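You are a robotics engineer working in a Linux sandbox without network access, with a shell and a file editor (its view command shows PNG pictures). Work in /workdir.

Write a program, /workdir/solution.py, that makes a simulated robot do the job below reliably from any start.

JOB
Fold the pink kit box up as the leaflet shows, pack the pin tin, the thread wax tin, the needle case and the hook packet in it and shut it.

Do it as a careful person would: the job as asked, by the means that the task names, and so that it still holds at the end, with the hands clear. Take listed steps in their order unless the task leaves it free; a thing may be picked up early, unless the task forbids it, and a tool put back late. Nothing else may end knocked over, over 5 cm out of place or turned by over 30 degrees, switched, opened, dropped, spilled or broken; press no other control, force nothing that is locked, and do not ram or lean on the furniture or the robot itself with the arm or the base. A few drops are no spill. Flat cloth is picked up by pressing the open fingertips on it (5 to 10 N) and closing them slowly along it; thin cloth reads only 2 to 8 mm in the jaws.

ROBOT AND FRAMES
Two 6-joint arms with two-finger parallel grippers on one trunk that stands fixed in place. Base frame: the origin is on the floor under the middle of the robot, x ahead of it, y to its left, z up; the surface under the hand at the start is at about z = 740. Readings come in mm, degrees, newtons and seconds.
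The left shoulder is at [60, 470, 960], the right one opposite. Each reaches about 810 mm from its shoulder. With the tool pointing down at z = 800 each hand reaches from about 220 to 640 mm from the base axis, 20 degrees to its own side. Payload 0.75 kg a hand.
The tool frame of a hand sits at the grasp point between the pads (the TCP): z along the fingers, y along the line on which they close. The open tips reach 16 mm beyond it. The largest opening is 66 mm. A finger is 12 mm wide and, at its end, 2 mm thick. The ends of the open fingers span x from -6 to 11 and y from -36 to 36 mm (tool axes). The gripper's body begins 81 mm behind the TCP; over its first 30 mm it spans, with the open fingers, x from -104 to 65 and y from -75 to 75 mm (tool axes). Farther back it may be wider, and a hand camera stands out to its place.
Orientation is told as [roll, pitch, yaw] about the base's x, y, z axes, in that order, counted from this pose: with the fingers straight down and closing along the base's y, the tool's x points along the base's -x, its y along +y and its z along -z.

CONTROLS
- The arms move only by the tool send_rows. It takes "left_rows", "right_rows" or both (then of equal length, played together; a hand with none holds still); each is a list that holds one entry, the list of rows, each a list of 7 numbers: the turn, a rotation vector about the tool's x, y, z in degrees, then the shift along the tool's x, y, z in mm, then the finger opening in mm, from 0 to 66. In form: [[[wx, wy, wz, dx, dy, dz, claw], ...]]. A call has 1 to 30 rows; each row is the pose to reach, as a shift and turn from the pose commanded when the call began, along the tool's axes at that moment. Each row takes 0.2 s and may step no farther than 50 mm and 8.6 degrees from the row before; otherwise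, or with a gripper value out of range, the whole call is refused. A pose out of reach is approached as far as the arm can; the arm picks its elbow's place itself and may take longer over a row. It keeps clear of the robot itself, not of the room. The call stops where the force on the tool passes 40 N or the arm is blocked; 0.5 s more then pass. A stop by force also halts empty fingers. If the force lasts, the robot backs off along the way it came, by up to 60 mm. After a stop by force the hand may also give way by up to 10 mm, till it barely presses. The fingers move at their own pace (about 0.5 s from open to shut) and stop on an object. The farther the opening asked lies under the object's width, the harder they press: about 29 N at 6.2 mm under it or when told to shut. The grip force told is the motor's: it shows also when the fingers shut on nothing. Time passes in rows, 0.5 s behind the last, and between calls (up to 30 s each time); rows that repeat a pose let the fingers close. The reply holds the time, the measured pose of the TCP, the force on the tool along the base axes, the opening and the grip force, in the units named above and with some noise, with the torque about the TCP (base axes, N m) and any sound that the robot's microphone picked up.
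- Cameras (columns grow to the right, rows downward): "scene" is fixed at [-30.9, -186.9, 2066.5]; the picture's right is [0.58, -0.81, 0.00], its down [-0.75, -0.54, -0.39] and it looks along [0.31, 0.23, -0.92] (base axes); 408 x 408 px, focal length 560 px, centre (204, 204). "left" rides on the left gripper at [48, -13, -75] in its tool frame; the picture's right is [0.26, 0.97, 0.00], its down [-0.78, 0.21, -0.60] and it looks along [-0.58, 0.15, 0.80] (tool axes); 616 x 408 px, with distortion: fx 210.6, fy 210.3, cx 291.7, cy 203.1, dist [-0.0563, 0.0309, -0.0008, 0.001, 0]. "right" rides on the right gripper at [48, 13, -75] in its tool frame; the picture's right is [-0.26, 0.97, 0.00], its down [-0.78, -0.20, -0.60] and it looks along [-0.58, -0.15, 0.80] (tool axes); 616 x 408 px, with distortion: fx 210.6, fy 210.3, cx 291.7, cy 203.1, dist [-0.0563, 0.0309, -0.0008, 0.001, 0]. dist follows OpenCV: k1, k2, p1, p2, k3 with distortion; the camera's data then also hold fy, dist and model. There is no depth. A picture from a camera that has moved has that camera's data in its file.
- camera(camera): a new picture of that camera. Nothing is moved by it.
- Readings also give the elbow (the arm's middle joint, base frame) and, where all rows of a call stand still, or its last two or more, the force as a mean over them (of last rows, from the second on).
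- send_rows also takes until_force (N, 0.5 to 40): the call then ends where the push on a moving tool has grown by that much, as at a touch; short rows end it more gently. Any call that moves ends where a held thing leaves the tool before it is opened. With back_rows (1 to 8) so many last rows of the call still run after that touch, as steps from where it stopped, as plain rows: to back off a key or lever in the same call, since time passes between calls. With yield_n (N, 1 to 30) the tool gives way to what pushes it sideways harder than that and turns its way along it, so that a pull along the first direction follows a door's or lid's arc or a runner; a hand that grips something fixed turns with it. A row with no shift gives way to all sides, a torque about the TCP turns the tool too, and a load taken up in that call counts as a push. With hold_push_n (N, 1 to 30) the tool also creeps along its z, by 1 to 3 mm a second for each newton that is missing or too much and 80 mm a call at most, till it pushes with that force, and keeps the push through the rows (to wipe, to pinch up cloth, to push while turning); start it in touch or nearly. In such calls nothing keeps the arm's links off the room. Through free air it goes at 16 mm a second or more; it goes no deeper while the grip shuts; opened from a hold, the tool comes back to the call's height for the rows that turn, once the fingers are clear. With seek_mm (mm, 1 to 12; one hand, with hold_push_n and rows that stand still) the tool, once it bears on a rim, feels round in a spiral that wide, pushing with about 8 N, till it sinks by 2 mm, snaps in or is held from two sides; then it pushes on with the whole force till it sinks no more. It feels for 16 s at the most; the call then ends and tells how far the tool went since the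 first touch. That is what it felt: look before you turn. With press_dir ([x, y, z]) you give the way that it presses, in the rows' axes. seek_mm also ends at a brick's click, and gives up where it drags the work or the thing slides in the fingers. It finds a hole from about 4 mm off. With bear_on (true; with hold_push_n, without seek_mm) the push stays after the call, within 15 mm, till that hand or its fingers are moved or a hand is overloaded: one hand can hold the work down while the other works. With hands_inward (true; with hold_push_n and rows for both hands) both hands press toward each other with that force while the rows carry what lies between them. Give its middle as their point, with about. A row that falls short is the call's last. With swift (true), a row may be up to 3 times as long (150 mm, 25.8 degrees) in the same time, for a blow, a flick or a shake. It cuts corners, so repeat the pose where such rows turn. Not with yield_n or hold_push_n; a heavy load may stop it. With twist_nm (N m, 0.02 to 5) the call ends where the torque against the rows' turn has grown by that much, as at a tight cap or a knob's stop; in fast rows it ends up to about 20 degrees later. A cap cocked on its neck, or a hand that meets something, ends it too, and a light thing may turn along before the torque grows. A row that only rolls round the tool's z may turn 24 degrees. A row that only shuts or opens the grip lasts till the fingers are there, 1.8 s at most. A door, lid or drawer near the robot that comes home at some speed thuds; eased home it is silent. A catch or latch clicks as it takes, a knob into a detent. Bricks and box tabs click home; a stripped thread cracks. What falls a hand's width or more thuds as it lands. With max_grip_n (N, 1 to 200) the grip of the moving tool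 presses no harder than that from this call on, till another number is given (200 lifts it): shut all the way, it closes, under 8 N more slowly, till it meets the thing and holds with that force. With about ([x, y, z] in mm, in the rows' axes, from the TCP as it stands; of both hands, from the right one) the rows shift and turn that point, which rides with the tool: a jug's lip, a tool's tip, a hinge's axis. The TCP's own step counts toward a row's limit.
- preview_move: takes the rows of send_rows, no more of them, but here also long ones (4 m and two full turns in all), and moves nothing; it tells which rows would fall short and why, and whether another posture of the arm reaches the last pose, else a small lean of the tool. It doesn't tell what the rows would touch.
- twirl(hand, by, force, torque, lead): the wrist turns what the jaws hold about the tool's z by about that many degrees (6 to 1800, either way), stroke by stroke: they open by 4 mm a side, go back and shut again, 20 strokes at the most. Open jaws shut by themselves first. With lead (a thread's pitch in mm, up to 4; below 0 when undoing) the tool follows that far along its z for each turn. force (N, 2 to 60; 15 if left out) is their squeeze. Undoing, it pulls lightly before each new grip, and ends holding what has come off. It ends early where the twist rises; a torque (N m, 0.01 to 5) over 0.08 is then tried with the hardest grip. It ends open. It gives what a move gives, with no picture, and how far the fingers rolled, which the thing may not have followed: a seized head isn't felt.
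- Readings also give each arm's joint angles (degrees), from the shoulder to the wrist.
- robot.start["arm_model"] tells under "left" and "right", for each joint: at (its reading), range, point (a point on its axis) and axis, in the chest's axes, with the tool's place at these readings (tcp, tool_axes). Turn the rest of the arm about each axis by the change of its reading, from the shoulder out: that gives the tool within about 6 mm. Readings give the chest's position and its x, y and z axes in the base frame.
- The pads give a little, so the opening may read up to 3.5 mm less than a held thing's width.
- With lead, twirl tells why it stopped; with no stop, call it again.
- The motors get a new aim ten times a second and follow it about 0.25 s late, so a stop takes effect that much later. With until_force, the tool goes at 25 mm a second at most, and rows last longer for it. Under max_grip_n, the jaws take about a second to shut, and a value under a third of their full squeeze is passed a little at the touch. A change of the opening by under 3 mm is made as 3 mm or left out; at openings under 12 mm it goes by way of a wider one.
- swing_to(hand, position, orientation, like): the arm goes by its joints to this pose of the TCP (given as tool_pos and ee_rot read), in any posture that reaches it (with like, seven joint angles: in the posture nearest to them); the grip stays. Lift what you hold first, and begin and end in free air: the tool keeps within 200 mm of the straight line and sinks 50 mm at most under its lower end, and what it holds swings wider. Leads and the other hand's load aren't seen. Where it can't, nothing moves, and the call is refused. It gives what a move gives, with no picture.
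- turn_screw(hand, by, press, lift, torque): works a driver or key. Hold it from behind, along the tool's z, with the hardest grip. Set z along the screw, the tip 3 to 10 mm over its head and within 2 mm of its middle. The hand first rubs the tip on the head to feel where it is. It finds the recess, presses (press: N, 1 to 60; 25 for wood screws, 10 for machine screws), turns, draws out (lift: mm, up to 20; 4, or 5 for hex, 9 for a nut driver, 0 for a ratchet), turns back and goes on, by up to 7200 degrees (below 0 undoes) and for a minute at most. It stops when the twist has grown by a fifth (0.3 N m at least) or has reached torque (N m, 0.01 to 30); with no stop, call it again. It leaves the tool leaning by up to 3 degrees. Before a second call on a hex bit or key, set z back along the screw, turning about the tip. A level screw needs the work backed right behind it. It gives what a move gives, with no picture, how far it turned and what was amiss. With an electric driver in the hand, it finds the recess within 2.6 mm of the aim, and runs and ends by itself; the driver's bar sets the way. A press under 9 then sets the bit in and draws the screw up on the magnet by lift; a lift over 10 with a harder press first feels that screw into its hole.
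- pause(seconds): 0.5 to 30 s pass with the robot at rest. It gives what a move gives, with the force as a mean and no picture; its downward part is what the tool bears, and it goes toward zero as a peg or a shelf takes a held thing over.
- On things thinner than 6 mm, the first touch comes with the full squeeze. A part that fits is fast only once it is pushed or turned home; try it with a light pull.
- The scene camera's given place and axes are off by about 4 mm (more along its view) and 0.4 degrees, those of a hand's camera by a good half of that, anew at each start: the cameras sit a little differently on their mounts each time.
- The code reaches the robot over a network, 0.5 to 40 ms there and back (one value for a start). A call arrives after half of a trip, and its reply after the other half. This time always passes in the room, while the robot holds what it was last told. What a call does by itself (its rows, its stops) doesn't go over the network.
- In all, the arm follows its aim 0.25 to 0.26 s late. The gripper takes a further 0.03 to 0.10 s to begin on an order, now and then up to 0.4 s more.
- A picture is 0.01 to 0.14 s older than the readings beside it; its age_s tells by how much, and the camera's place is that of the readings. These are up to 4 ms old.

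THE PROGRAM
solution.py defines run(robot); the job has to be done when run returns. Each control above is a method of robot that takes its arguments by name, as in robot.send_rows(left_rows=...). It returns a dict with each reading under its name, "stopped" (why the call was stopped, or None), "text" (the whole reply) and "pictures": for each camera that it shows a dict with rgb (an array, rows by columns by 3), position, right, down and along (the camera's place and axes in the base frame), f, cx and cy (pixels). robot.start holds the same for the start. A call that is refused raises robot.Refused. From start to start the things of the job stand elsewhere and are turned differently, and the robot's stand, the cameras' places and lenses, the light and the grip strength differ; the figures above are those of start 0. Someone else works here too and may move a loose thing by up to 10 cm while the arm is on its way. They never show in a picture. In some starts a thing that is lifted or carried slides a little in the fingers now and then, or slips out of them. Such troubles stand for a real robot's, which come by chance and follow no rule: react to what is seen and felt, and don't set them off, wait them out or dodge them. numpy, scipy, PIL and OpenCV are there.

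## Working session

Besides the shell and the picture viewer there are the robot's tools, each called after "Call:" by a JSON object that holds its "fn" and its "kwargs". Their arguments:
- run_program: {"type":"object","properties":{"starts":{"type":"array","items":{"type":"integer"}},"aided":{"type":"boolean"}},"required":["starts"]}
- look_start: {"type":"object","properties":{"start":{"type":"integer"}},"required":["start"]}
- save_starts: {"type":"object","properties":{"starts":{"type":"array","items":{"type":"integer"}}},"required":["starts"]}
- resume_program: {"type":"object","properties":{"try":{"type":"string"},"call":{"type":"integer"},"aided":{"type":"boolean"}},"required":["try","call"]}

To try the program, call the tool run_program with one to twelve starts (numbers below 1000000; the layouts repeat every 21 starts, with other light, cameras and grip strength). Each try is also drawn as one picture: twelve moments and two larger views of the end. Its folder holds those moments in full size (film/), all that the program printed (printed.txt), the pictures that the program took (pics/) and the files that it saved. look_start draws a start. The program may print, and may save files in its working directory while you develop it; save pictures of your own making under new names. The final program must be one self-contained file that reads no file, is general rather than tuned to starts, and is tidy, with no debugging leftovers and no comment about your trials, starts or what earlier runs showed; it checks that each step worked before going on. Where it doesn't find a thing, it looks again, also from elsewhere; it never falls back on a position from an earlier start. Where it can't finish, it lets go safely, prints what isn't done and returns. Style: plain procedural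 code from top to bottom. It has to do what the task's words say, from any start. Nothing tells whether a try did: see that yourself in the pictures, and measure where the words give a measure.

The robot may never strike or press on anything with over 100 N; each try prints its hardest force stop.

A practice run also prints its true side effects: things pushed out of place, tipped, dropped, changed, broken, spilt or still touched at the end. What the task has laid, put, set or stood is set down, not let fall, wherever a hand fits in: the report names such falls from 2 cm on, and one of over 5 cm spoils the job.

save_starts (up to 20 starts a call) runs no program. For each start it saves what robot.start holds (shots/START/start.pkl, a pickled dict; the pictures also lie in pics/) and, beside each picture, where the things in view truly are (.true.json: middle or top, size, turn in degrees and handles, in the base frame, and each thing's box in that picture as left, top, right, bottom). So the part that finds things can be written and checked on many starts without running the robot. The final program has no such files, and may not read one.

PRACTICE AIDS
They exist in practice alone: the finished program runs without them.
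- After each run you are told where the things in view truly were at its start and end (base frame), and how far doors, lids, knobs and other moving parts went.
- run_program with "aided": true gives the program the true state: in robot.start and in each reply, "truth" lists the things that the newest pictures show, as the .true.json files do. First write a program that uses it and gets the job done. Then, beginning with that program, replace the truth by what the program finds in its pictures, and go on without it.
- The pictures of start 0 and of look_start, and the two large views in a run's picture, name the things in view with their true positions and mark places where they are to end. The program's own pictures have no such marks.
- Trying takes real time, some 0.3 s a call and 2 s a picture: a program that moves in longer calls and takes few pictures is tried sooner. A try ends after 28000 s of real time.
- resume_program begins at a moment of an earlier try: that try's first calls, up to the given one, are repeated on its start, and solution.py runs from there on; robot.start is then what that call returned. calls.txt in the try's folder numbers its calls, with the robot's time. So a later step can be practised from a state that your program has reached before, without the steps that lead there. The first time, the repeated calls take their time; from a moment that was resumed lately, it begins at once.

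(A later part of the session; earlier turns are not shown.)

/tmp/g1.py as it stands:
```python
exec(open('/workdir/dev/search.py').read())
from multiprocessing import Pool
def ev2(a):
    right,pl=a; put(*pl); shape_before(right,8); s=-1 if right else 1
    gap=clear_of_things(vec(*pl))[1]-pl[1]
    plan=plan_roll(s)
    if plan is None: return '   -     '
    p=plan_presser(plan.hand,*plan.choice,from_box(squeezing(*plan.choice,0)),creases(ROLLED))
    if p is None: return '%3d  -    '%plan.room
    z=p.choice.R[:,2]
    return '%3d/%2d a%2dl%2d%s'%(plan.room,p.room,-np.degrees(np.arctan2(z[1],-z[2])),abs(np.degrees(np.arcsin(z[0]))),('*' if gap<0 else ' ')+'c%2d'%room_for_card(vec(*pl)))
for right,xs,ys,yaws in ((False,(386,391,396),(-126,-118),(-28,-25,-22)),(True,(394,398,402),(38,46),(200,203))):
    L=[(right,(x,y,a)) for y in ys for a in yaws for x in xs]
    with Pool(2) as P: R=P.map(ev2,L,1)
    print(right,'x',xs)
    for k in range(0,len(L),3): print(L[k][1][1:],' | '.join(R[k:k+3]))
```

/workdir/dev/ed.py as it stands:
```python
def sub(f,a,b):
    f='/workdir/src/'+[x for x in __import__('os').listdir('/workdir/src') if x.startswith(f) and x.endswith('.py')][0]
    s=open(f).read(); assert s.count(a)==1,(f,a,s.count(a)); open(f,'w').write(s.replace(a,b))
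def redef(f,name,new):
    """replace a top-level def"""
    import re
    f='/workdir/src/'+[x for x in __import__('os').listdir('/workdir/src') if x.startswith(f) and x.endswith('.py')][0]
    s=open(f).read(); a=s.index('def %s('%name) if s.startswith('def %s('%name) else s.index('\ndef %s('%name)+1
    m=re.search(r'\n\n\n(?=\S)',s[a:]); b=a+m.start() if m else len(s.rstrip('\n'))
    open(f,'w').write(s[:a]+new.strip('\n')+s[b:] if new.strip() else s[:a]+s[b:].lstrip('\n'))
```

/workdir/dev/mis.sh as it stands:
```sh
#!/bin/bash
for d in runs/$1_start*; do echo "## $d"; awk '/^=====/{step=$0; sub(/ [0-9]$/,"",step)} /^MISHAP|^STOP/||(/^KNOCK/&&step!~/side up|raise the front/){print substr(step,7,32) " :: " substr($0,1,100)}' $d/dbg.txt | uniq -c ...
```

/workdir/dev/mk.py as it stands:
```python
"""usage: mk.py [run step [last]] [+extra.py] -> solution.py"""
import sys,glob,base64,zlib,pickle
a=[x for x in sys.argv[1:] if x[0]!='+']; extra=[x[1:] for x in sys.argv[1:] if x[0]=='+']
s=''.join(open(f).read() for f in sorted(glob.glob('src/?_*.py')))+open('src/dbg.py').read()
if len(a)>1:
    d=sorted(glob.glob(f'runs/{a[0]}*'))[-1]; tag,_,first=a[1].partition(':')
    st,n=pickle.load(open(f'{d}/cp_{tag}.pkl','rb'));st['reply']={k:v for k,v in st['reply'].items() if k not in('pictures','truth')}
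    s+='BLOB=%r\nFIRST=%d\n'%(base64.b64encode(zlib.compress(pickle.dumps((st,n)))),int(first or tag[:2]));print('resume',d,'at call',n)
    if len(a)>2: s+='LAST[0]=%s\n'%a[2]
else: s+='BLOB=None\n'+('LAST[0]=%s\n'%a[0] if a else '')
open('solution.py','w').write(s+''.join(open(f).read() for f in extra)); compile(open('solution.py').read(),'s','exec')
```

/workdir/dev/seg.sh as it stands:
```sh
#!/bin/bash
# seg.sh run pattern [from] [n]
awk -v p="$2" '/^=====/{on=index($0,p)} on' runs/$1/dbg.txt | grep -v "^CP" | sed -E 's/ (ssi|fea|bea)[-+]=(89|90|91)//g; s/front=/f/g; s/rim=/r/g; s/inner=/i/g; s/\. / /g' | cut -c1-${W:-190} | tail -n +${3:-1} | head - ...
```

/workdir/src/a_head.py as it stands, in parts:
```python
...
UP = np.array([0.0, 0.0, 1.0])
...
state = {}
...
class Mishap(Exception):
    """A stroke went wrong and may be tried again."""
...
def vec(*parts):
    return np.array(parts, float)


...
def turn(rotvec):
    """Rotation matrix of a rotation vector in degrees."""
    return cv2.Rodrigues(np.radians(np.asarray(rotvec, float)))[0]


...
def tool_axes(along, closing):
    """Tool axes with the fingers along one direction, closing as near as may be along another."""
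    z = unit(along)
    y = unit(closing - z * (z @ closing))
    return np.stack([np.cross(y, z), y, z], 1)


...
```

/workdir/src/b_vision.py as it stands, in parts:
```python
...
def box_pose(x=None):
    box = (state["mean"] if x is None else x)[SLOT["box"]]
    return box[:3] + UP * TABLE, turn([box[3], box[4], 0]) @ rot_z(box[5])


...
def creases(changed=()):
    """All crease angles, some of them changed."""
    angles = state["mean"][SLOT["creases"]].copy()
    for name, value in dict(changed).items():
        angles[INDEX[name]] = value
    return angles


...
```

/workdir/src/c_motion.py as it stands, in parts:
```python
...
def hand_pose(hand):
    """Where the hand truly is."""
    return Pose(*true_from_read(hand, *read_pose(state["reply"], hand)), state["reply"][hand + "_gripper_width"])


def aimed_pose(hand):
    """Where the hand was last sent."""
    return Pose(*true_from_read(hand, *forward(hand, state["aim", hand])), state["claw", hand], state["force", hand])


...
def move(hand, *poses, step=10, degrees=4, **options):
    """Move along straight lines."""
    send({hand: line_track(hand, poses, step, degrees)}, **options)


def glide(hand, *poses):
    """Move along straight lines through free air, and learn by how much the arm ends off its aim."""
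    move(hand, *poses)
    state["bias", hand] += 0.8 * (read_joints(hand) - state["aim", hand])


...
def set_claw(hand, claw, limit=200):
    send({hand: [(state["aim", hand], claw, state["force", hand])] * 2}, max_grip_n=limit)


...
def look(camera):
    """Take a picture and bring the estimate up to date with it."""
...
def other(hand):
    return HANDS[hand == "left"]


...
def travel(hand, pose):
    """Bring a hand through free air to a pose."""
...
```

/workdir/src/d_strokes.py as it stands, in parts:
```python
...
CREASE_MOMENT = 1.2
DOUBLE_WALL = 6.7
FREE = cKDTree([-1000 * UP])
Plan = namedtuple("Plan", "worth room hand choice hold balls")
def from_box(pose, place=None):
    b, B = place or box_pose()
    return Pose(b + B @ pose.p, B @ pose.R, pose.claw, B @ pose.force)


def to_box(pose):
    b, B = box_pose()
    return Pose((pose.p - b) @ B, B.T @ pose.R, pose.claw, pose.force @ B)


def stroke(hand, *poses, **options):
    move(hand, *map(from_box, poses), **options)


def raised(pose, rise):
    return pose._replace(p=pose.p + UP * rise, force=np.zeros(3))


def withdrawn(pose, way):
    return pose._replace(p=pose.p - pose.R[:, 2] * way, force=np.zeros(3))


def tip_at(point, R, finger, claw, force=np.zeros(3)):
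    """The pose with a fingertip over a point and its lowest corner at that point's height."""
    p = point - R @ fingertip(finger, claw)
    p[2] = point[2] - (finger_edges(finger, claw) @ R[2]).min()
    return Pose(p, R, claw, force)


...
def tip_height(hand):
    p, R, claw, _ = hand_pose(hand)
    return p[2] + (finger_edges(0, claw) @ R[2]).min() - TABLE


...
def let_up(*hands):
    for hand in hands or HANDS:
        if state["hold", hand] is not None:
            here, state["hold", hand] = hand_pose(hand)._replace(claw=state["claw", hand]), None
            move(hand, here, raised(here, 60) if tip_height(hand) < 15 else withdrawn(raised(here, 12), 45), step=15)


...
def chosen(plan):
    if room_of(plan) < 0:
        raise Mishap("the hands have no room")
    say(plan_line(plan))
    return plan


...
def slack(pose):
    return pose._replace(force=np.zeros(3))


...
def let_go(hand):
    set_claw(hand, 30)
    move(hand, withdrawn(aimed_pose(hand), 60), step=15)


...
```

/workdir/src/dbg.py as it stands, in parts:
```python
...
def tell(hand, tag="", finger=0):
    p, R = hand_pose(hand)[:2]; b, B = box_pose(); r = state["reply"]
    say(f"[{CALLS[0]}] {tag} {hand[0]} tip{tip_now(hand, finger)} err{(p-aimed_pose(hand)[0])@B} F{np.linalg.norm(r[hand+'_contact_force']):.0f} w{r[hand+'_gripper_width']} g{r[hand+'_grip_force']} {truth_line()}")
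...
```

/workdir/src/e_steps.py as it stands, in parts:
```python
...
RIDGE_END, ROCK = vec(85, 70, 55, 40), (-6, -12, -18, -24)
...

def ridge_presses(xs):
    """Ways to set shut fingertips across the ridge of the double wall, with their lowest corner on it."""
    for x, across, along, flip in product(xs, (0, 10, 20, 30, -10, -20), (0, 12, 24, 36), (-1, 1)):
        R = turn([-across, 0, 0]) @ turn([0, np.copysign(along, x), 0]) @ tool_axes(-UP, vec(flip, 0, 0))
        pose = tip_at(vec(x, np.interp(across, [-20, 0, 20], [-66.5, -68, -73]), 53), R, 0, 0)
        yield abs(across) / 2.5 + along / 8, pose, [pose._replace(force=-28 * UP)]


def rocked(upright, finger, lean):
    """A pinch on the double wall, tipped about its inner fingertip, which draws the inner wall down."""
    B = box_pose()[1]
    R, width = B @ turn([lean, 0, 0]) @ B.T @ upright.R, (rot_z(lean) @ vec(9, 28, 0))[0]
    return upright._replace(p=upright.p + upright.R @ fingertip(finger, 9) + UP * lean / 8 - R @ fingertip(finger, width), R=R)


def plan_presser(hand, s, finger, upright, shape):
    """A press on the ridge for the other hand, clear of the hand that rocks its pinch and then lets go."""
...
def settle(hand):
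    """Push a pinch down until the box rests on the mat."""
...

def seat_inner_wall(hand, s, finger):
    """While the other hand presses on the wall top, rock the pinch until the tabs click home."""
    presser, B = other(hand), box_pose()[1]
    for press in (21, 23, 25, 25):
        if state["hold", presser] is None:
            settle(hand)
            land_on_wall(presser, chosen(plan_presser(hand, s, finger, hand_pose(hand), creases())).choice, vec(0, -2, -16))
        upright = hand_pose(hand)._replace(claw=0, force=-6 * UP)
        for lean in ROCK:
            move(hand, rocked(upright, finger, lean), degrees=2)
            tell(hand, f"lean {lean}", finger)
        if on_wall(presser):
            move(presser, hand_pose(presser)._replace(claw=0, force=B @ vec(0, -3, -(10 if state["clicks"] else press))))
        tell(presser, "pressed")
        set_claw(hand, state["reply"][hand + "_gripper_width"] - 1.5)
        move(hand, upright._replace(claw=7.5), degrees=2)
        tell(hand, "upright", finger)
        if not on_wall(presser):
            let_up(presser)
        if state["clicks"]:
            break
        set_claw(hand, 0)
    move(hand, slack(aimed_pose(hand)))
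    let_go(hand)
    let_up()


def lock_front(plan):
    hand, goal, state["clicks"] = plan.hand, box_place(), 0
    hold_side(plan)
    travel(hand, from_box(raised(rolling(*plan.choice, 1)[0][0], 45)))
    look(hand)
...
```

Call:
{"fn": "resume_program", "kwargs": {"try": "068_start17", "call": 198, "aided": true}}

```text
start 17: the program ran to its end; ended at 734 s after 155 calls; force stops 0; side effects: kitbox lid is still touched; kitbox left dust is still touched; picture: runs/069_start17/film.png
truly, at the start (base frame, mm): pink kit box middle [455.0, -78.0, 741.0], turned 5.0 degrees; pin tin middle [507.0, 344.0, 757.0], turned -90.0 degrees; pink kit box inside top [455.0, -76.0, 743.0], turned 5.0 degrees; thread wax tin middle [507.0, 264.0, 757.0], turned -90.0 degrees; needle case middle [432.0, 305.0, 757.0], turned -86.0 degrees; hook packet middle [359.0, 305.0, 757.0], turned -95.0 degrees; pink kit box left back ear middle [327.0, 6.0, 741.0], turned to 0.0 degrees (shut 90.0, open 0.0); pink kit box left side middle [335.0, -89.0, 741.0], turned to 0.0 degrees (shut 90.0, open 0.0); pink kit box back wall middle [447.0, 17.0, 741.0], turned to -0.0 degrees (shut 90.0, open 0.0); pink kit box left lid wing middle [328.0, 100.0, 741.0], turned to 0.0 degrees (shut 90.0, open 0.0); pink kit box lid middle [438.0, 108.0, 741.0], turned to 0.0 degrees (shut 90.0, open 0.0); pink kit box left front ear middle [344.0, -186.0, 741.0], turned to -0.0 degrees (shut 90.0, open 0.0); pink kit box front wall middle [464.0, -173.0, 741.0], turned to -0.0 degrees (shut 90.0, open 0.0); pink kit box lid flap middle [431.0, 193.0, 741.0], turned to 0.0 degrees (shut 90.0, open 0.0); pink kit box right back ear middle [567.0, 28.0, 741.0],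 turned to 0.0 degrees (shut 90.0, open 0.0); pink kit box wall top middle [467.0, -201.0, 741.0], turned to -0.0 degrees (shut 90.0, open 0.0)
truly, at the end (base frame, mm): pink kit box middle [374.0, -63.0, 773.0], turned 58.0 degrees; pin tin middle [507.0, 344.0, 757.0], turned -90.0 degrees; pink kit box inside top [373.0, -62.0, 775.0], turned 58.0 degrees; thread wax tin middle [507.0, 264.0, 757.0], turned -90.0 degrees; needle case middle [432.0, 305.0, 757.0], turned -86.0 degrees; hook packet middle [359.0, 305.0, 757.0], turned -95.0 degrees; pink kit box left side middle [328.0, -147.0, 811.0], turned to 82.2 degrees (shut 90.0, open 0.0); pink kit box right lid wing middle [281.0, 133.0, 805.0], turned to -0.0 degrees (shut 90.0, open 0.0); notions board middle [437.0, 305.0, 744.0], turned -90.0 degrees; pink kit box left front ear middle [402.0, -162.0, 792.0], turned to 81.8 degrees (shut 90.0, open 0.0); pink kit box left back ear middle [288.0, -86.0, 827.0], turned to 87.7 degrees (shut 90.0, open 0.0); pink kit box lid flap middle [157.0, 86.0, 843.0], turned to 0.7 degrees (shut 90.0, open 0.0); pink kit box left lid wing middle [165.0, -52.0, 838.0], turned to 1.4 degrees (shut 90.0, open 0.0); pink kit box inner wall middle [452.0, -107.0, 804.0], turned to 77.8 degrees (shut 90.0, open 0.0); pink kit box lid middle [225.0, 39.0, 820.0], turned to 0.5 degrees (shut 90.0, open 0.0); pink kit box wall top middle [467.0, -119.0, 788.0], turned to 31.6 degrees (shut 90.0, open 0.0)
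truly, parts that move: pink kit box left back ear turns from 90 (shut) to 0 (open) degrees: 0 at the start, -13.6 to 152.4 on the way, 87.7 at the end; pink kit box left side turns from 90 (shut) to 0 (open) degrees: 0 at the start, 0 to 141.1 on the way, 82.2 at the end; pink kit box back wall turns from 90 (shut) to 0 (open) degrees: -0 at the start, -2.2 to 0.4 on the way, 0.4 at the end; pink kit box left lid wing turns from 90 (shut) to 0 (open) degrees: 0 at the start, 0 to 1.4 on the way, 1.4 at the end; pink kit box lid turns from 90 (shut) to 0 (open) degrees: 0 at the start, -0.1 to 1.5 on the way, 0.5 at the end; pink kit box left front ear turns from 90 (shut) to 0 (open) degrees: -0 at the start, -13.6 to 142.4 on the way, 81.8 at the end; pink kit box front wall turns from 90 (shut) to 0 (open) degrees: -0 at the start, -0 to 90.8 on the way, 51.8 at the end; pink kit box lid flap turns from 90 (shut) to 0 (open) degrees: 0 at the start, 0 to 0.8 on the way, 0.7 at the end
STOP the box does not look as expected
```

```bash
cd /workdir && W=170 dev/seg.sh 069_start17 "click the inner" 1 90
```

```text
===== click the inner wall down 0
PLAN 25/25 r (('side', -1), ((-124, 0), array([1., 0.]), -1))
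[201] look right 0.95/537 EST [385.7 -124 -19.8] f38 r9 i52 ssi-=81 fea-=81 bea-=88 ssi+=79 fea+=82 bea+=81 TRUE (389,-126,2,-20) f38 r9 i52 ssi-=80 fea-=82 bea-=88 fea+=
[207] look right 0.95/719 EST [386.5 -119.5 -25.5] f39 r8 i52 ssi-=81 fea-=81 bea-=88 ssi+=79 fea+=81 bea+=81 TRUE (389,-122,2,-26) f38 r9 i52 ssi-=81 fea-=82 bea-=88 fea
PLAN 22/10 r (1, 1) hold ((-122, 25), array([1 , -0.3]), -1)
[210] look left 0.91/268 EST [386.5 -119.7 -25.5] f39 r8 i53 ssi-=81 fea-=81 bea-=88 ssi+=79 fea+=81 bea+=82 TRUE (389,-122,2,-26) f38 r9 i52 ssi-=81 fea-=82 bea-=88 bea+
[214] look left 0.90/145 EST [385.5 -118.2 -25.4] f39 r8 i53 fea-=81 bea-=88 ssi+=79 fea+=81 bea+=82 TRUE (387,-123,1,-26) f38 r9 i52 fea-=86 bea-=88 bea+=82
[216] look right 0.98/326 EST [384.3 -119.8 -25.6] f39 r7 i55 fea-=81 bea-=88 ssi+=79 fea+=81 bea+=82 TRUE (387,-123,1,-26) f38 r9 i52 fea-=87 bea-=88 ssi+=76 fea+=81
[218] key 1 r tip[50.8 -112.5 58.7] err[-0.2 -0.8 -1.8] F11 w65.9 g0.1 (387,-123,1,-26) f43 r9 i52 fea-=87 bea-=88 ssi+=76 fea+=81
[219] key 2 r tip[51.3 -87.5 66.6] err[-0.3 -4.3 -4.5] F14 w65.9 g0.2 (387,-123,1,-26) f64 r10 i55 fea-=88 bea-=88 ssi+=76 fea+=82 bea+=82
[220] key 3 r tip[52.1 -61 60.3] err[0.4 -2.8 -3.8] F16 w65.9 g0.3 (387,-123,1,-26) f84 r13 i70 bea-=88 ssi+=76 bea+=82
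[221] key 4 r tip[52 -54.4 58.6] err[-0.1 -1.2 -2.7] F16 w51.3 g0.4 (387,-123,1,-26) f88 r14 i72 bea-=88 ssi+=92 bea+=82
[222] key 5 r tip[51.1 -45.2 51.2] err[-0.4 -2.3 -1.8] F15 w48.9 g0.7 (387,-123,1,-26) f90 r19 i89 bea-=88 ssi+=92 bea+=82
[223] key 6 r tip[51.4 -45.5 40.4] err[-0.4 0.7 -2.3] F16 w46.2 g1.0 (387,-123,1,-26) f84 r19 i112 bea-=88 ssi+=92 bea+=82
[224] key 7 r tip[50.8 -47.9 38.1] err[-1.1 5.9 3.8] F17 w45.9 g0.8 (387,-124,1,-27) f84 r17 i117 bea-=88 ssi+=92 bea+=82
[225] key 8 r tip[50.3 -49.2 34.9] err[-1.8 4.7 -0.6] F17 w62.1 g0.0 (386,-125,1,-28) f86 r17 i122 bea-=88 bea+=82
[226] key 9 r tip[52.1 -51.9 35.1] err[-0.3 2.3 0.] F15 w62.4 g2.2 (386,-125,1,-28) f86 r17 i123 bea-=88 bea+=82
[227] key 10 r tip[52.3 -56.3 33.3] err[0.4 -1.1 -1.6] F12 w35.1 g2.2 (385,-126,1,-28) f87 r17 i123 bea-=88 bea+=82
[228] key 11 r tip[51.6 -58.6 31.9] err[-0.4 -2.9 -2.1] F12 w25.1 g4.8 (384,-126,1,-28) f88 r17 i127 bea-=88 bea+=82
[230] shut r tip[51.8 -62.9 29.6] err[-0.2 -6.2 -7.8] F8 w17.3 g24.1 (385,-126,2,-28) f91 r20 i137 bea-=88 bea+=82
[231] upright r tip[51.1 -67.7 24.] err[-0.8 -4.3 -5.9] F14 w10.0 g25.5 (385,-125,1,-28) f91 r48 i127 bea-=88 bea+=82
[237] settle r tip[49.2 -73.8 22.9] err[0.1 -0 -0.1] F18 w8.1 g24.7 (385,-124,1,-27) f91 r59 i120 ssi-=92 bea-=88 bea+=82
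PLAN 7/10 l [-40 -73] l41
[240] look left 0.98/348 EST [383.7 -121.4 -25.9] f90 r58 i122 bea-=88 bea+=82 TRUE (386,-125,2,-27) f91 r59 i121 ssi-=92 bea-=88 bea+=82
[242] look left 0.92/333 EST [383.7 -121.7 -26.] f90 r58 i122 bea-=88 bea+=81 TRUE (386,-125,2,-27) f91 r59 i121 ssi-=92 bea-=88 bea+=82
[243] landed l tip[-42.8 -75.7 48.6] err[-2.4 -2.8 -3.4] F10 w0.0 g19.8 (387,-124,3,-27,t1) f91 r59 i121 ssi-=92 bea-=88 bea+=82
[244] bears l tip[-42.7 -75.9 48.2] err[0.1 -0.2 -0.4] F23 w0.0 g19.6 (387,-124,3,-27,t1) f91 r59 i121 ssi-=92 bea-=88 bea+=82
[245] lean -6 r tip[51.9 -66 21.7] err[-0.5 -0.1 -2.] F13 w8.9 g24.7 (386,-124,1,-28) f91 r60 i120 ssi-=92 bea-=88 bea+=82
[246] lean -12 r tip[51.8 -65.9 20.] err[-0.7 0.1 -2.8] F14 w11.3 g24.8 (386,-124,1,-28) f91 r60 i120 ssi-=92 bea-=88 bea+=82
[247] lean -18 r tip[51.8 -65.9 18.1] err[-0.6 -0.2 -3.8] F15 w14.6 g24.8 (386,-124,1,-28) f91 r60 i120 ssi-=92 bea-=88 bea+=82
[248] lean -24 r tip[51.8 -65.8 16.1] err[-0.6 -0.6 -4.8] F17 w18.1 g24.9 (386,-124,1,-28) f91 r60 i120 ssi-=92 bea-=88 bea+=82
[249] pressed l tip[-43 -76.4 47.4] err[0.1 -0.2 0.] F32 w0.0 g19.5 (386,-124,1,-28) f91 r60 i120 ssi-=92 bea-=88 bea+=82
[251] upright r tip[52 -65.8 18.2] err[-0.4 -1.1 -6.2] F14 w8.9 g6.6 (386,-124,2,-28,t1) f90 r60 i120 back=-1 ssi-=92 bea-=88 bea+=82
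[253] lean -6 r tip[52 -67.2 17.] err[0 -0.2 -0.4] F17 w9.2 g25.0 (386,-125,1,-28) f90 r60 i119 ssi-=92 bea-=88 bea+=82
[254] lean -12 r tip[52 -67.3 15.6] err[0.1 -0.5 -0.9] F17 w12.2 g25.0 (386,-125,1,-28) f90 r60 i119 ssi-=92 bea-=88 bea+=82
[255] lean -18 r tip[51.9 -67.4 13.5] err[-0 -1.1 -2.] F19 w15.9 g25.5 (386,-125,1,-28) f90 r60 i119 ssi-=92 bea-=88 bea+=82
[256] lean -24 r tip[51.8 -67.3 10.7] err[0 -1.7 -3.5] F20 w20.0 g25.3 (386,-125,1,-28) f90 r60 i119 ssi-=92 bea-=88 bea+=82
[257] pressed l tip[-43.2 -77.1 47.3] err[0 -0.1 0.1] F35 w0.0 g19.6 (386,-125,1,-28) f90 r60 i119 ssi-=92 bea-=88 bea+=82
[259] upright r tip[51.8 -67.2 13.] err[-0.1 -1.3 -5.1] F8 w8.9 g6.6 (386,-125,2,-28) f90 r60 i119 back=-1 ssi-=92 bea-=88 bea+=82
[261] lean -6 r tip[51.8 -68.3 11.9] err[0.1 0.1 -0.4] F14 w9.2 g24.6 (386,-126,1,-28) f90 r60 i119 ssi-=92 bea-=88 bea+=82
[262] lean -12 r tip[51.8 -68.2 10.] err[0.2 -0.2 -1.3] F19 w12.7 g24.5 (386,-126,1,-28) f90 r60 i119 ssi-=92 bea-=88 bea+=82
[263] lean -18 r tip[51.6 -68.2 7.5] err[0 -1.2 -2.6] F18 w17.3 g25.5 (386,-126,1,-28) f90 r60 i119 ssi-=92 bea-=88 bea+=82
[264] lean -24 r tip[51.3 -67 5.1] err[-0.3 -0.9 -3.6] F20 w21.9 g25.5 (386,-125,1,-28) f91 r60 i119 ssi-=92 bea-=88 bea+=82
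[264] pressed l tip[-47.9 -81.5 42.5] err[-4.5 -4.5 -4.6] F26 w0.0 g19.4 (386,-125,1,-28) f91 r60 i119 ssi-=92 bea-=88 bea+=82
[266] upright r tip[51.5 -67.3 7.9] err[-0.2 -0.1 -5.1] F19 w8.9 g7.2 (386,-125,2,-29) f90 r60 i119 ssi-=92 bea-=88 bea+=82
[269] settle r tip[50 -74.3 7.7] err[0.3 -0.1 -0.3] F19 w8.4 g24.5 (384,-127,1,-29) f90 r60 i119 ssi-=92 bea-=88 bea+=82
PLAN 6/8 l [-55 -73] l31
[273] look left 0.93/385 EST [381 -123.1 -27.9] f90 r58 i122 bea-=88 bea+=81 TRUE (385,-126,2,-28) f90 r60 i120 bea-=88 bea+=82
[275] look left 0.92/322 EST [380.8 -123.1 -27.9] f90 r58 i122 bea-=88 bea+=81 TRUE (385,-126,2,-28) f90 r60 i120 bea-=88 bea+=82
[276] landed l tip[-60.6 -74.7 48.5] err[-5.1 -2 -3.9] F8 w0.0 g20.2 (386,-125,2,-29) f90 r60 i120 bea-=88 bea+=82
[277] bears l tip[-60.5 -75.3 47.7] err[0.1 -0.5 -0.8] F19 w0.0 g19.3 (386,-125,2,-29) f90 r60 i120 bea-=88 bea+=82
[278] lean -6 r tip[54.2 -64 6.9] err[-0.9 0.1 -1.2] F14 w9.2 g25.1 (385,-125,1,-29) f90 r60 i119 bea-=88 bea+=82
[279] lean -12 r tip[54.3 -64 5.1] err[-0.8 -0.6 -1.9] F19 w13.5 g25.5 (385,-125,1,-29) f91 r60 i119 ssi-=92 bea-=88 bea+=82
[280] lean -18 r tip[53.9 -64.3 2.8] err[-1.1 -1.8 -3.] F18 w17.8 g25.0 (385,-125,1,-29) f91 r60 i119 bea-=88 bea+=82
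[281] lean -24 r tip[53.9 -64.6 0.4] err[-1.1 -3.1 -4.] F25 w22.4 g24.9 (385,-125,1,-29) f91 r60 i120 bea-=88 bea+=82
[282] pressed l tip[-61.6 -75.2 47.5] err[-0 -0.1 -0.2] F32 w0.0 g19.7 (385,-125,1,-29) f91 r60 i120 bea-=88 bea+=82
[284] upright r tip[53.6 -64.6 1.2] err[-1.5 -1.3 -7.6] F16 w8.4 g6.6 (385,-125,2,-29,t1) f90 r60 i120 back=-1 bea-=88 bea+=82
[290] look right 0.91/267 EST [409.5 -108.1 -31.2] f52 r24 i81 bea-=88 bea+=81 TRUE (394,-119,54,-29,t13) f91 r58 i121 back=-2 bea-=88 bea+=82
MISHAP the box does not look as expected
===== click the inner wall down 1
find_box scene False floor [(61, 0.26)] 346 [409.5 -108.1 -31.2] f52 r24 i81 bea-=88 bea+=81 TRUE (372,-63,33,58,t17) r32 i78 lid=1 ssi-=82 fea-=82 bea-=88
find_box left False floor [(63, 0.42)] 203 [409.5 -108.1 -31.2] f52 r24 i81 bea-=88 bea+=81 TRUE (372,-63,33,58,t17) r32 i78 lid=1 ssi-=82 fea-=82 bea-=88
find_box right True floor [(240, 1.0)] 210 [375.2 -48.7 -44.5] f54 r31 i7 bea-=88 bea+=81 TRUE (372,-63,33,58,t17) r32 i78 lid=1 ssi-=82 fea-=82 bea-=88
thing notions board 1.36 [439 305 740.] 0.0 TRUE [437.0, 305.0, 744.0] -90.0
thing pin tin 1.69 [507 342 748.] 0 TRUE [507.0, 344.0, 757.0] -90.0
thing thread wax tin 1.86 [506 263 748.] 0 TRUE [507.0, 264.0, 757.0] -90.0
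thing needle case 1.74 [432 303 748.] 93.0 TRUE [432.0, 305.0, 757.0] -86.0
thing hook packet 1.9 [361 307 748.] 85.5 TRUE [359.0, 305.0, 757.0] -95.0
```

```bash
cd /workdir && for d in runs/06[5-8]_start*; do echo "## $d"; awk '/^=====/{on=index($0,"click the inner")} on' $d/dbg.txt | grep -E "PLAN.* l[0-9]+$|landed|pressed|upright|click\b|MISHAP" | grep -v ===== | sed -E 's/ (ssi|fea|bea|back)[-+]?=[-0-9]+//g; s/front=/f/g; s/rim=/r/g; s/inner=/i/g; s/\. / /g; s/\([-0-9,]+(t[0-9]+)?\)/\1/; s/err\[[^]]*\]//; s/ w0.0 g[0-9.]+//; s/^ *\[[0-9]+\] //' | cut -c1-70 | head -9 | tr '\n' '|' | sed 's/tip//g; s/upright/up/g; s/pressed/pr/g; s/heard a click/CLICK/g; s/  */ /g'; echo; done | cut -c1-520 | head -70
```

```text
## runs/065_start10

## runs/066_start10

## runs/067_start15

## runs/068_start10
up r [52.2 -65.2 27.2] F11 w9.9 g26.1 t1 f91 r48 i126|PLAN 4/16 l [-55 -70] l38|landed l [-51.8 -68.1 52.8] F13 t3 f91 r59 i121|pr l [-51.7 -66.6 50.5] F26 t1 f90 r64 i116|up r [55.9 -65.8 26.4] F14 w9.0 g6.0 f90 r66 i114|heard: click, click|pr l [-51 -64.8 48.4] F8 f90 r81 i99|up r [56.1 -66.7 24.5] F14 w9.0 g7.4 f90 r81 i99|DONE click the inner wall down EST [386 -123 339.4] f89 r84 i96 TRUE |
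## runs/068_start12
up r [51.9 -65.3 26.3] F11 w11.9 g16.2 t1 f91 r43 i128|PLAN 4/19 l [-70 -70] l41|landed l [-69.6 -70.3 52.] F21 t1 f91 r58 i121|pr l [-69.5 -68.7 50.] F28 f90 r66 i114|up r [57.4 -65.1 22.8] F14 w8.9 g4.8 f90 r68 i112|heard: click, click|pr l [-70.1 -67.4 48.1] F18 f90 r81 i99|up r [57.8 -65.9 21.3] F13 w9.2 g6.6 f90 r81 i99|DONE click the inner wall down EST [382.3 -128.9 -21.5] f89 r84 i96 TR|
## runs/068_start14
up l [-52.8 -68.3 23.1] F15 w8.1 g32.7 f91 r55 i123|PLAN 13/15 r [40 -70] l24|landed r [41.4 -69.3 53.2] F15 f91 r59 i121|heard: click, click|pr r [41.7 -67.8 50.9] F16 f90 r81 i100|up l [-55.1 -64.7 16.5] F19 w9.1 g6.5 f90 r81 i100|MISHAP the left hand finds no free way|DONE click the inner wall down EST [387.3 33.4 203.4] f91 r85 i95 TRUE|
## runs/068_start16
up r [53 -68.4 27.1] F12 w9.2 g23.3 t2 f91 r52 i125|PLAN 11/24 l [-40 -70] l46|MISHAP the box does not look as expected|up r [58 -49.3 43.4] F31 w32.3 g30.4 f83 r1 i117|MISHAP the wall top did not close over the ears|MISHAP stopped in row 12 (right hand): the held thing left the tool; t|up r [59.7 -49.3 46.9] F31 w28.1 g33.4 f86 r-1 i114|MISHAP the wall top did not close over the ears|up r [57.7 -47.9 36.3] F17 w30.3 g33.4 f85 r-4 i131|
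## runs/068_start17
up r [51.4 -65.2 27.] F12 w10.8 g24.9 t1 f91 r44 i128|PLAN 2/17 l [-70 -70] l41|landed l [-69.9 -67.7 48.3] F12 t3 f91 r59 i120|pr l [-76 -61.4 29.2] F30 t2 f90 r60 i119|up r [56 -64.2 29.2] F11 w8.6 g6.9 t2 f90 r60 i120|pr l [-77.1 -60.5 28.] F32 t2 f90 r60 i119|up r [53.8 -63.3 29.] F12 w8.9 g5.7 t2 f90 r60 i119|pr l [-77.9 -59 26.7] F29 t2 f90 r60 i119|up r [52.1 -62.8 28.1] F14 w8.9 g7.4 t2 f90 r60 i120|
## runs/068_start18
up r [52.9 -67.2 26.7] F13 w9.9 g21.7 t2 f91 r49 i126|PLAN 9/21 l [-55 -70] l38|landed l [-55.4 -70.9 53.7] F11 t2 f91 r58 i121|pr l [-55.9 -68.6 50.5] F24 t1 f90 r65 i114|up r [55 -67.2 23.3] F17 w9.1 g7.0 f90 r73 i107|heard: click, click|pr l [-56.2 -66.7 47.4] F6 f90 r86 i94|up r [54.9 -68.2 21.7] F12 w9.1 g7.9 f90 r86 i94|DONE click the inner wall down EST [386.9 -128 339.5] f89 r85 i95 TRUE|
## runs/068_start19
up r [52.6 -68 26.] F13 w8.0 g33.0 t1 f91 r55 i124|PLAN 2/16 l [-70 -70] l41|landed l [-68.7 -67.1 49.2] F8 t3 f91 r58 i121|pr l [-73.5 -60.8 31.] F26 t2 f91 r60 i120|up r [57.3 -64.1 26.1] F15 w8.5 g9.2 t1 f90 r59 i120|pr l [-73.9 -59.2 29.3] F28 t1 f91 r59 i120|up r [56.8 -62.9 24.3] F15 w8.5 g8.8 f90 r59 i120|pr l [-74.2 -57.6 27.7] F29 f91 r60 i120|up r [56.2 -61.7 23.6] F12 w8.5 g10.4 f90 r59 i120|awk: fatal: cannot open file `runs/065_start10/dbg.txt' for reading: No such file or directory
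awk: fatal: cannot open file `runs/066_start10/dbg.txt' for reading: No such file or directory
```

```bash
cd /workdir && cat > /tmp/e3.py <<'EOF'
exec(open('/workdir/dev/ed.py').read())
redef('d_','land_on_wall','''
def land_on_wall(hand, pose, force, least=BESIDE_WALL):
    """Set the fingertips on the narrow top of the double wall and press; where they slide off, aim the other way."""
    for height in (least, least, BESIDE_WALL):
        travel(hand, from_box(withdrawn(raised(pose, 12), 40)))
        look(hand)
        glide(hand, from_box(raised(pose, 12)))
        look(hand)
        state["hold", hand] = pose
        stroke(hand, raised(pose, 4), pose._replace(force=-6 * UP), step=4)
        tell(hand, "landed")
        if tip_height(hand) > height:
            move(hand, hand_pose(hand)._replace(claw=pose.claw, force=box_pose()[1] @ force))
            tell(hand, "bears")
            if tip_height(hand) > BESIDE_WALL:
                return
        pose = pose._replace(p=pose.p - vec(0, np.copysign(2.5, to_box(hand_pose(hand)).p[1] - pose.p[1]), 0))
        let_up(hand)
    raise Mishap("the fingertips miss the wall's top")
''')
redef('d_','on_wall','')
sub('d_','DOUBLE_WALL = 6.7\n','DOUBLE_WALL, BESIDE_WALL = 6.7, 44.0\n')
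redef('e_','ridge_presses','''
def ridge_presses(xs):
    """Ways to set shut fingertips across the ridge of the double wall; leaning across it, they tend to slide off."""
    for x, across, along, flip in product(xs, (0, 10, 20, 30, -10, -20), (0, 12, 24, 36, 46), (-1, 1)):
        R = turn([-across, 0, 0]) @ turn([0, np.copysign(along, x), 0]) @ tool_axes(-UP, vec(flip, 0, 0))
        pose = tip_at(vec(x, np.interp(across, [0, 25], [-67.5, -70.5]), 53), R, 0, 0)
        yield across ** 2 / 30 + along / 10, pose, [pose._replace(force=-28 * UP)]
''')
redef('e_','seat_inner_wall','''
def seat_inner_wall(hand, s, finger):
    """While the other hand presses on the wall top, rock the pinch until the tabs click home."""
    presser, B, first = other(hand), box_pose()[1], hand_pose(hand)
    for press in (21, 23, 25, 25):
        if tip_height(hand) < 12:
            set_claw(hand, 13)
            move(hand, first._replace(claw=13))
        set_claw(hand, 0)
        if state["hold", presser] is None:
            settle(hand)
            plan = chosen(plan_presser(hand, s, finger, hand_pose(hand), creases()))
            land_on_wall(presser, plan.choice, vec(0, -2, -16), 50.5)
        upright = hand_pose(hand)._replace(claw=0, force=-6 * UP)
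        for lean in ROCK:
            move(hand, rocked(upright, finger, lean), degrees=2)
            tell(hand, f"lean {lean}", finger)
        if tip_height(presser) > BESIDE_WALL:
            move(presser, hand_pose(presser)._replace(claw=0, force=B @ vec(0, -2, -(10 if state["clicks"] else press))))
        tell(presser, "pressed")
        set_claw(hand, state["reply"][hand + "_gripper_width"] - 1.5)
        move(hand, upright._replace(claw=7.5), degrees=2)
        tell(hand, "upright", finger)
        if tip_height(presser) < BESIDE_WALL or press == 23 and not state["clicks"]:
            let_up(presser)
        if state["clicks"]:
            break
    move(hand, slack(aimed_pose(hand)))
    let_go(hand)
    let_up()
''')
EOF
python3 /tmp/e3.py; sed -i 's/^for right,xs,ys,yaws in .*/for right,xs,ys,yaws in ((False,(382,388,394),(-135,-119),(-26,-20)),(True,(391,397),(38,45),(200,203))):/' /tmp/g1.py && OMP_NUM_THREADS=1 timeout 560 python3 /tmp/g1.py;  python3 dev/mk.py 068_start17 08 10
```

```text
False x (382, 388, 394)
(-135, -26)  24/ 5 a 9l36 c12 |  25/14 a20l36 c 7 |  25/ 7 a 9l36 c 2
(-135, -20)  25/ 9 a20l36 c26 |  25/ 8 a20l36 c21 |  25/11 a20l36 c16
(-119, -26)  23/ 9 a 9l36 c12 |  25/11 a 9l36 c 7 |  23/11 a 9l36 c 2
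(-119, -20)  25/11 a20l36*c26 |  25/ 9 a20l12*c21 |  24/ 7 a 9l36 c16
True x (391, 397)
(38, 200)  11/11 a 0l36 c19 |   8/ 9 a 0l12 c14 |  16/11 a 0l36 c11
(38, 203)  13/11 a 0l36 c 6 |  13/11 a 0l36 c19 |  11/ 9 a 0l12 c14
(45, 203)  18/11 a 0l36 c11 |  15/11 a 0l36 c 6
resume runs/068_start17 at call 198
```

Call:
{"fn": "resume_program", "kwargs": {"try": "068_start17", "call": 198, "aided": true}}

```text
start 17: the program ran to its end; ended at 557 s after 77 calls; force stops 0; side effects: none; picture: runs/070_start17/film.png
truly, at the start (base frame, mm): pink kit box middle [455.0, -78.0, 741.0], turned 5.0 degrees; pin tin middle [507.0, 344.0, 757.0], turned -90.0 degrees; pink kit box inside top [455.0, -76.0, 743.0], turned 5.0 degrees; thread wax tin middle [507.0, 264.0, 757.0], turned -90.0 degrees; needle case middle [432.0, 305.0, 757.0], turned -86.0 degrees; hook packet middle [359.0, 305.0, 757.0], turned -95.0 degrees; pink kit box left back ear middle [327.0, 6.0, 741.0], turned to 0.0 degrees (shut 90.0, open 0.0); pink kit box left side middle [335.0, -89.0, 741.0], turned to 0.0 degrees (shut 90.0, open 0.0); pink kit box back wall middle [447.0, 17.0, 741.0], turned to -0.0 degrees (shut 90.0, open 0.0); pink kit box left lid wing middle [328.0, 100.0, 741.0], turned to 0.0 degrees (shut 90.0, open 0.0); pink kit box lid middle [438.0, 108.0, 741.0], turned to 0.0 degrees (shut 90.0, open 0.0); pink kit box left front ear middle [344.0, -186.0, 741.0], turned to -0.0 degrees (shut 90.0, open 0.0); pink kit box front wall middle [464.0, -173.0, 741.0], turned to -0.0 degrees (shut 90.0, open 0.0); pink kit box lid flap middle [431.0, 193.0, 741.0], turned to 0.0 degrees (shut 90.0, open 0.0); pink kit box right back ear middle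 [567.0, 28.0, 741.0], turned to 0.0 degrees (shut 90.0, open 0.0); pink kit box wall top middle [467.0, -201.0, 741.0], turned to -0.0 degrees (shut 90.0, open 0.0)
truly, at the end (base frame, mm): pink kit box middle [385.0, -126.0, 742.0], turned -27.0 degrees; pin tin middle [507.0, 344.0, 757.0], turned -90.0 degrees; pink kit box inside top [386.0, -125.0, 743.0], turned -27.0 degrees; thread wax tin middle [507.0, 264.0, 757.0], turned -90.0 degrees; needle case middle [432.0, 305.0, 757.0], turned -86.0 degrees; hook packet middle [359.0, 305.0, 757.0], turned -95.0 degrees; pink kit box wall top middle [354.0, -187.0, 790.0], turned to 85.0 degrees (shut 90.0, open 0.0); notions board middle [437.0, 305.0, 744.0], turned -90.0 degrees; pink kit box front wall middle [353.0, -190.0, 766.0], turned to 89.4 degrees (shut 90.0, open 0.0); pink kit box inner wall middle [356.0, -184.0, 767.0], turned to 94.1 degrees (shut 90.0, open 0.0); pink kit box right side middle [471.0, -170.0, 766.0], turned to 90.8 degrees (shut 90.0, open 0.0); pink kit box left side middle [300.0, -83.0, 766.0], turned to 91.5 degrees (shut 90.0, open 0.0); pink kit box left lid wing middle [373.0, 92.0, 742.0], turned to 0.7 degrees (shut 90.0, open 0.0); pink kit box right back ear middle [480.0, -94.0, 765.0], turned to 82.3 degrees (shut 90.0, open 0.0); pink kit box left back ear middle [355.0, -33.0, 765.0], turned to 88.1 degrees (shut 90.0, open 0.0); pink kit box lid flap middle [509.0, 117.0, 742.0], turned to 0.8 degrees (shut 90.0, open 0.0)
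truly, parts that move: pink kit box left back ear turns from 90 (shut) to 0 (open) degrees: 0 at the start, 0 to 88.1 on the way, 88.1 at the end; pink kit box left side turns from 90 (shut) to 0 (open) degrees: 0 at the start, 0 to 91.5 on the way, 91.5 at the end; pink kit box back wall turns from 90 (shut) to 0 (open) degrees: -0 at the start, -0.1 to 0.4 on the way, -0.1 at the end; pink kit box left lid wing turns from 90 (shut) to 0 (open) degrees: 0 at the start, 0 to 0.7 on the way, 0.7 at the end; pink kit box lid turns from 90 (shut) to 0 (open) degrees: 0 at the start, 0 to 0 on the way, 0 at the end; pink kit box left front ear turns from 90 (shut) to 0 (open) degrees: -0 at the start, -0 to 90.1 on the way, 89.6 at the end; pink kit box front wall turns from 90 (shut) to 0 (open) degrees: -0 at the start, -0 to 90.7 on the way, 89.4 at the end; pink kit box lid flap turns from 90 (shut) to 0 (open) degrees: 0 at the start, 0 to 0.8 on the way, 0.8 at the end
STOP dev stop
```

```bash
cd /workdir && cat > dev/lock.sh <<'EOF'
#!/bin/bash
for d in runs/$1_start*; do echo "## $d"; awk '/^=====/{on=index($0,"click the inner")} on' $d/dbg.txt | grep -E "PLAN.* l[0-9]+$|landed|pressed|upright|heard|MISHAP|=====" | sed -E 's/ (ssi|fea|bea|back)[-+]?=[-0-9]+//g; s/front=/f/g; s/rim=/r/g; s/inner=/i/g; s/\. / /g; s/\([-0-9,]+(t[0-9]+)?\)/\1/; s/err\[[^]]*\]//; s/ w0.0 g[0-9.]+//; s/^ *\[[0-9]+\] //; s/===== click the inner wall down/#/' | cut -c1-70 | head -${2:-14} | tr '\n' '|' | sed 's/tip//g; s/upright/up/g; s/pressed/pr/g; s/  */ /g'; echo; done
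EOF
chmod +x dev/lock.sh; dev/lock.sh 070; dev/mis.sh 070
```

```text
## runs/070_start17
# 0|up r [51.3 -68.7 22.9] F12 w10.0 g24.5 f91 r47 i127|PLAN 8/7 l [-40 -69] l37|landed l [-41.2 -69.2 52.1] F14 f91 r59 i120|heard: click, click|pr l [-41.4 -68.3 49.9] F15 f90 r80 i100|up r [52.5 -66 16.3] F16 w8.9 g8.4 f90 r80 i100|
## runs/070_start17
 1 press the inner wall home :: STOP dev stop
```

```bash
cd /workdir && python3 dev/mk.py 068_start16 08_1 10
```

```text
resume runs/068_start16 at call 233
```

Call:
{"fn": "resume_program", "kwargs": {"try": "068_start16", "call": 233, "aided": true}}

```text
start 16: the program ran to its end; ended at 812 s after 181 calls; force stops 0; side effects: kitbox board was pushed out of place; picture: runs/071_start16/film.png
truly, at the start (base frame, mm): pink kit box middle [392.0, -114.0, 741.0], turned 10.0 degrees; pin tin middle [516.0, 343.0, 757.0], turned -76.0 degrees; pink kit box inside top [392.0, -112.0, 743.0], turned 10.0 degrees; thread wax tin middle [536.0, 265.0, 757.0], turned -76.0 degrees; needle case middle [453.0, 285.0, 757.0], turned -72.0 degrees; hook packet middle [383.0, 267.0, 757.0], turned -81.0 degrees; pink kit box back wall middle [376.0, -19.0, 741.0], turned to -0.0 degrees (shut 90.0, open 0.0); pink kit box lid middle [360.0, 70.0, 741.0], turned to 0.0 degrees (shut 90.0, open 0.0); pink kit box left back ear middle [257.0, -41.0, 741.0], turned to 0.0 degrees (shut 90.0, open 0.0); pink kit box left lid wing middle [251.0, 54.0, 741.0], turned to 0.0 degrees (shut 90.0, open 0.0); pink kit box right back ear middle [495.0, 1.0, 741.0], turned to 0.0 degrees (shut 90.0, open 0.0); pink kit box left side middle [274.0, -134.0, 741.0], turned to 0.0 degrees (shut 90.0, open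 0.0); pink kit box right lid wing middle [468.0, 92.0, 741.0], turned to 0.0 degrees (shut 90.0, open 0.0); pink kit box lid flap middle [345.0, 155.0, 741.0], turned to 0.0 degrees (shut 90.0, open 0.0); notions board middle [458.0, 287.0, 744.0], turned -76.0 degrees; pink kit box right side middle [511.0, -93.0, 741.0], turned to 0.0 degrees (shut 90.0, open 0.0)
truly, at the end (base frame, mm): pink kit box middle [385.0, -117.0, 742.0], turned -24.0 degrees; pin tin middle [570.0, 369.0, 757.0], turned -48.0 degrees; pink kit box inside top [386.0, -115.0, 743.0], turned -24.0 degrees; thread wax tin middle [623.0, 310.0, 757.0], turned -48.0 degrees; needle case middle [541.0, 289.0, 757.0], turned -44.0 degrees; hook packet middle [487.0, 240.0, 757.0], turned -53.0 degrees; pink kit box inner wall middle [350.0, -195.0, 800.0], turned to 80.7 degrees (shut 90.0, open 0.0); pink kit box wall top middle [343.0, -211.0, 783.0], turned to 10.1 degrees (shut 90.0, open 0.0); pink kit box front wall middle [350.0, -196.0, 761.0], turned to 52.2 degrees (shut 90.0, open 0.0); pink kit box left front ear middle [291.0, -154.0, 769.0], turned to 81.8 degrees (shut 90.0, open 0.0); pink kit box right front ear middle [421.0, -213.0, 770.0], turned to 81.6 degrees (shut 90.0, open 0.0); pink kit box left side middle [295.0, -76.0, 765.0], turned to 82.7 degrees (shut 90.0, open 0.0); pink kit box right side middle [477.0, -158.0, 765.0], turned to 80.3 degrees (shut 90.0, open 0.0); pink kit box left lid wing middle [362.0, 101.0, 742.0], turned to 0.4 degrees (shut 90.0, open 0.0); notions board middle [545.0, 294.0, 744.0], turned -48.0 degrees; pink kit box lid flap middle [497.0, 131.0, 742.0], turned to 0.2 degrees (shut 90.0, open 0.0)
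truly, parts that move: pink kit box back wall turns from 90 (shut) to 0 (open) degrees: -0 at the start, -0.8 to 1.6 on the way, -0 at the end; pink kit box lid turns from 90 (shut) to 0 (open) degrees: 0 at the start, 0 to 0.6 on the way, -0 at the end; pink kit box left back ear turns from 90 (shut) to 0 (open) degrees: 0 at the start, -15.7 to 152.5 on the way, 87.5 at the end; pink kit box left lid wing turns from 90 (shut) to 0 (open) degrees: 0 at the start, 0 to 0.4 on the way, 0.4 at the end; pink kit box right back ear turns from 90 (shut) to 0 (open) degrees: 0 at the start, -6.1 to 151 on the way, 86.6 at the end; pink kit box left side turns from 90 (shut) to 0 (open) degrees: 0 at the start, 0 to 141.9 on the way, 82.7 at the end; pink kit box right lid wing turns from 90 (shut) to 0 (open) degrees: 0 at the start, 0 to 0.1 on the way, 0.1 at the end; pink kit box lid flap turns from 90 (shut) to 0 (open) degrees: 0 at the start, 0 to 0.2 on the way, 0.2 at the end
STOP the wall top did not close over the ears
```

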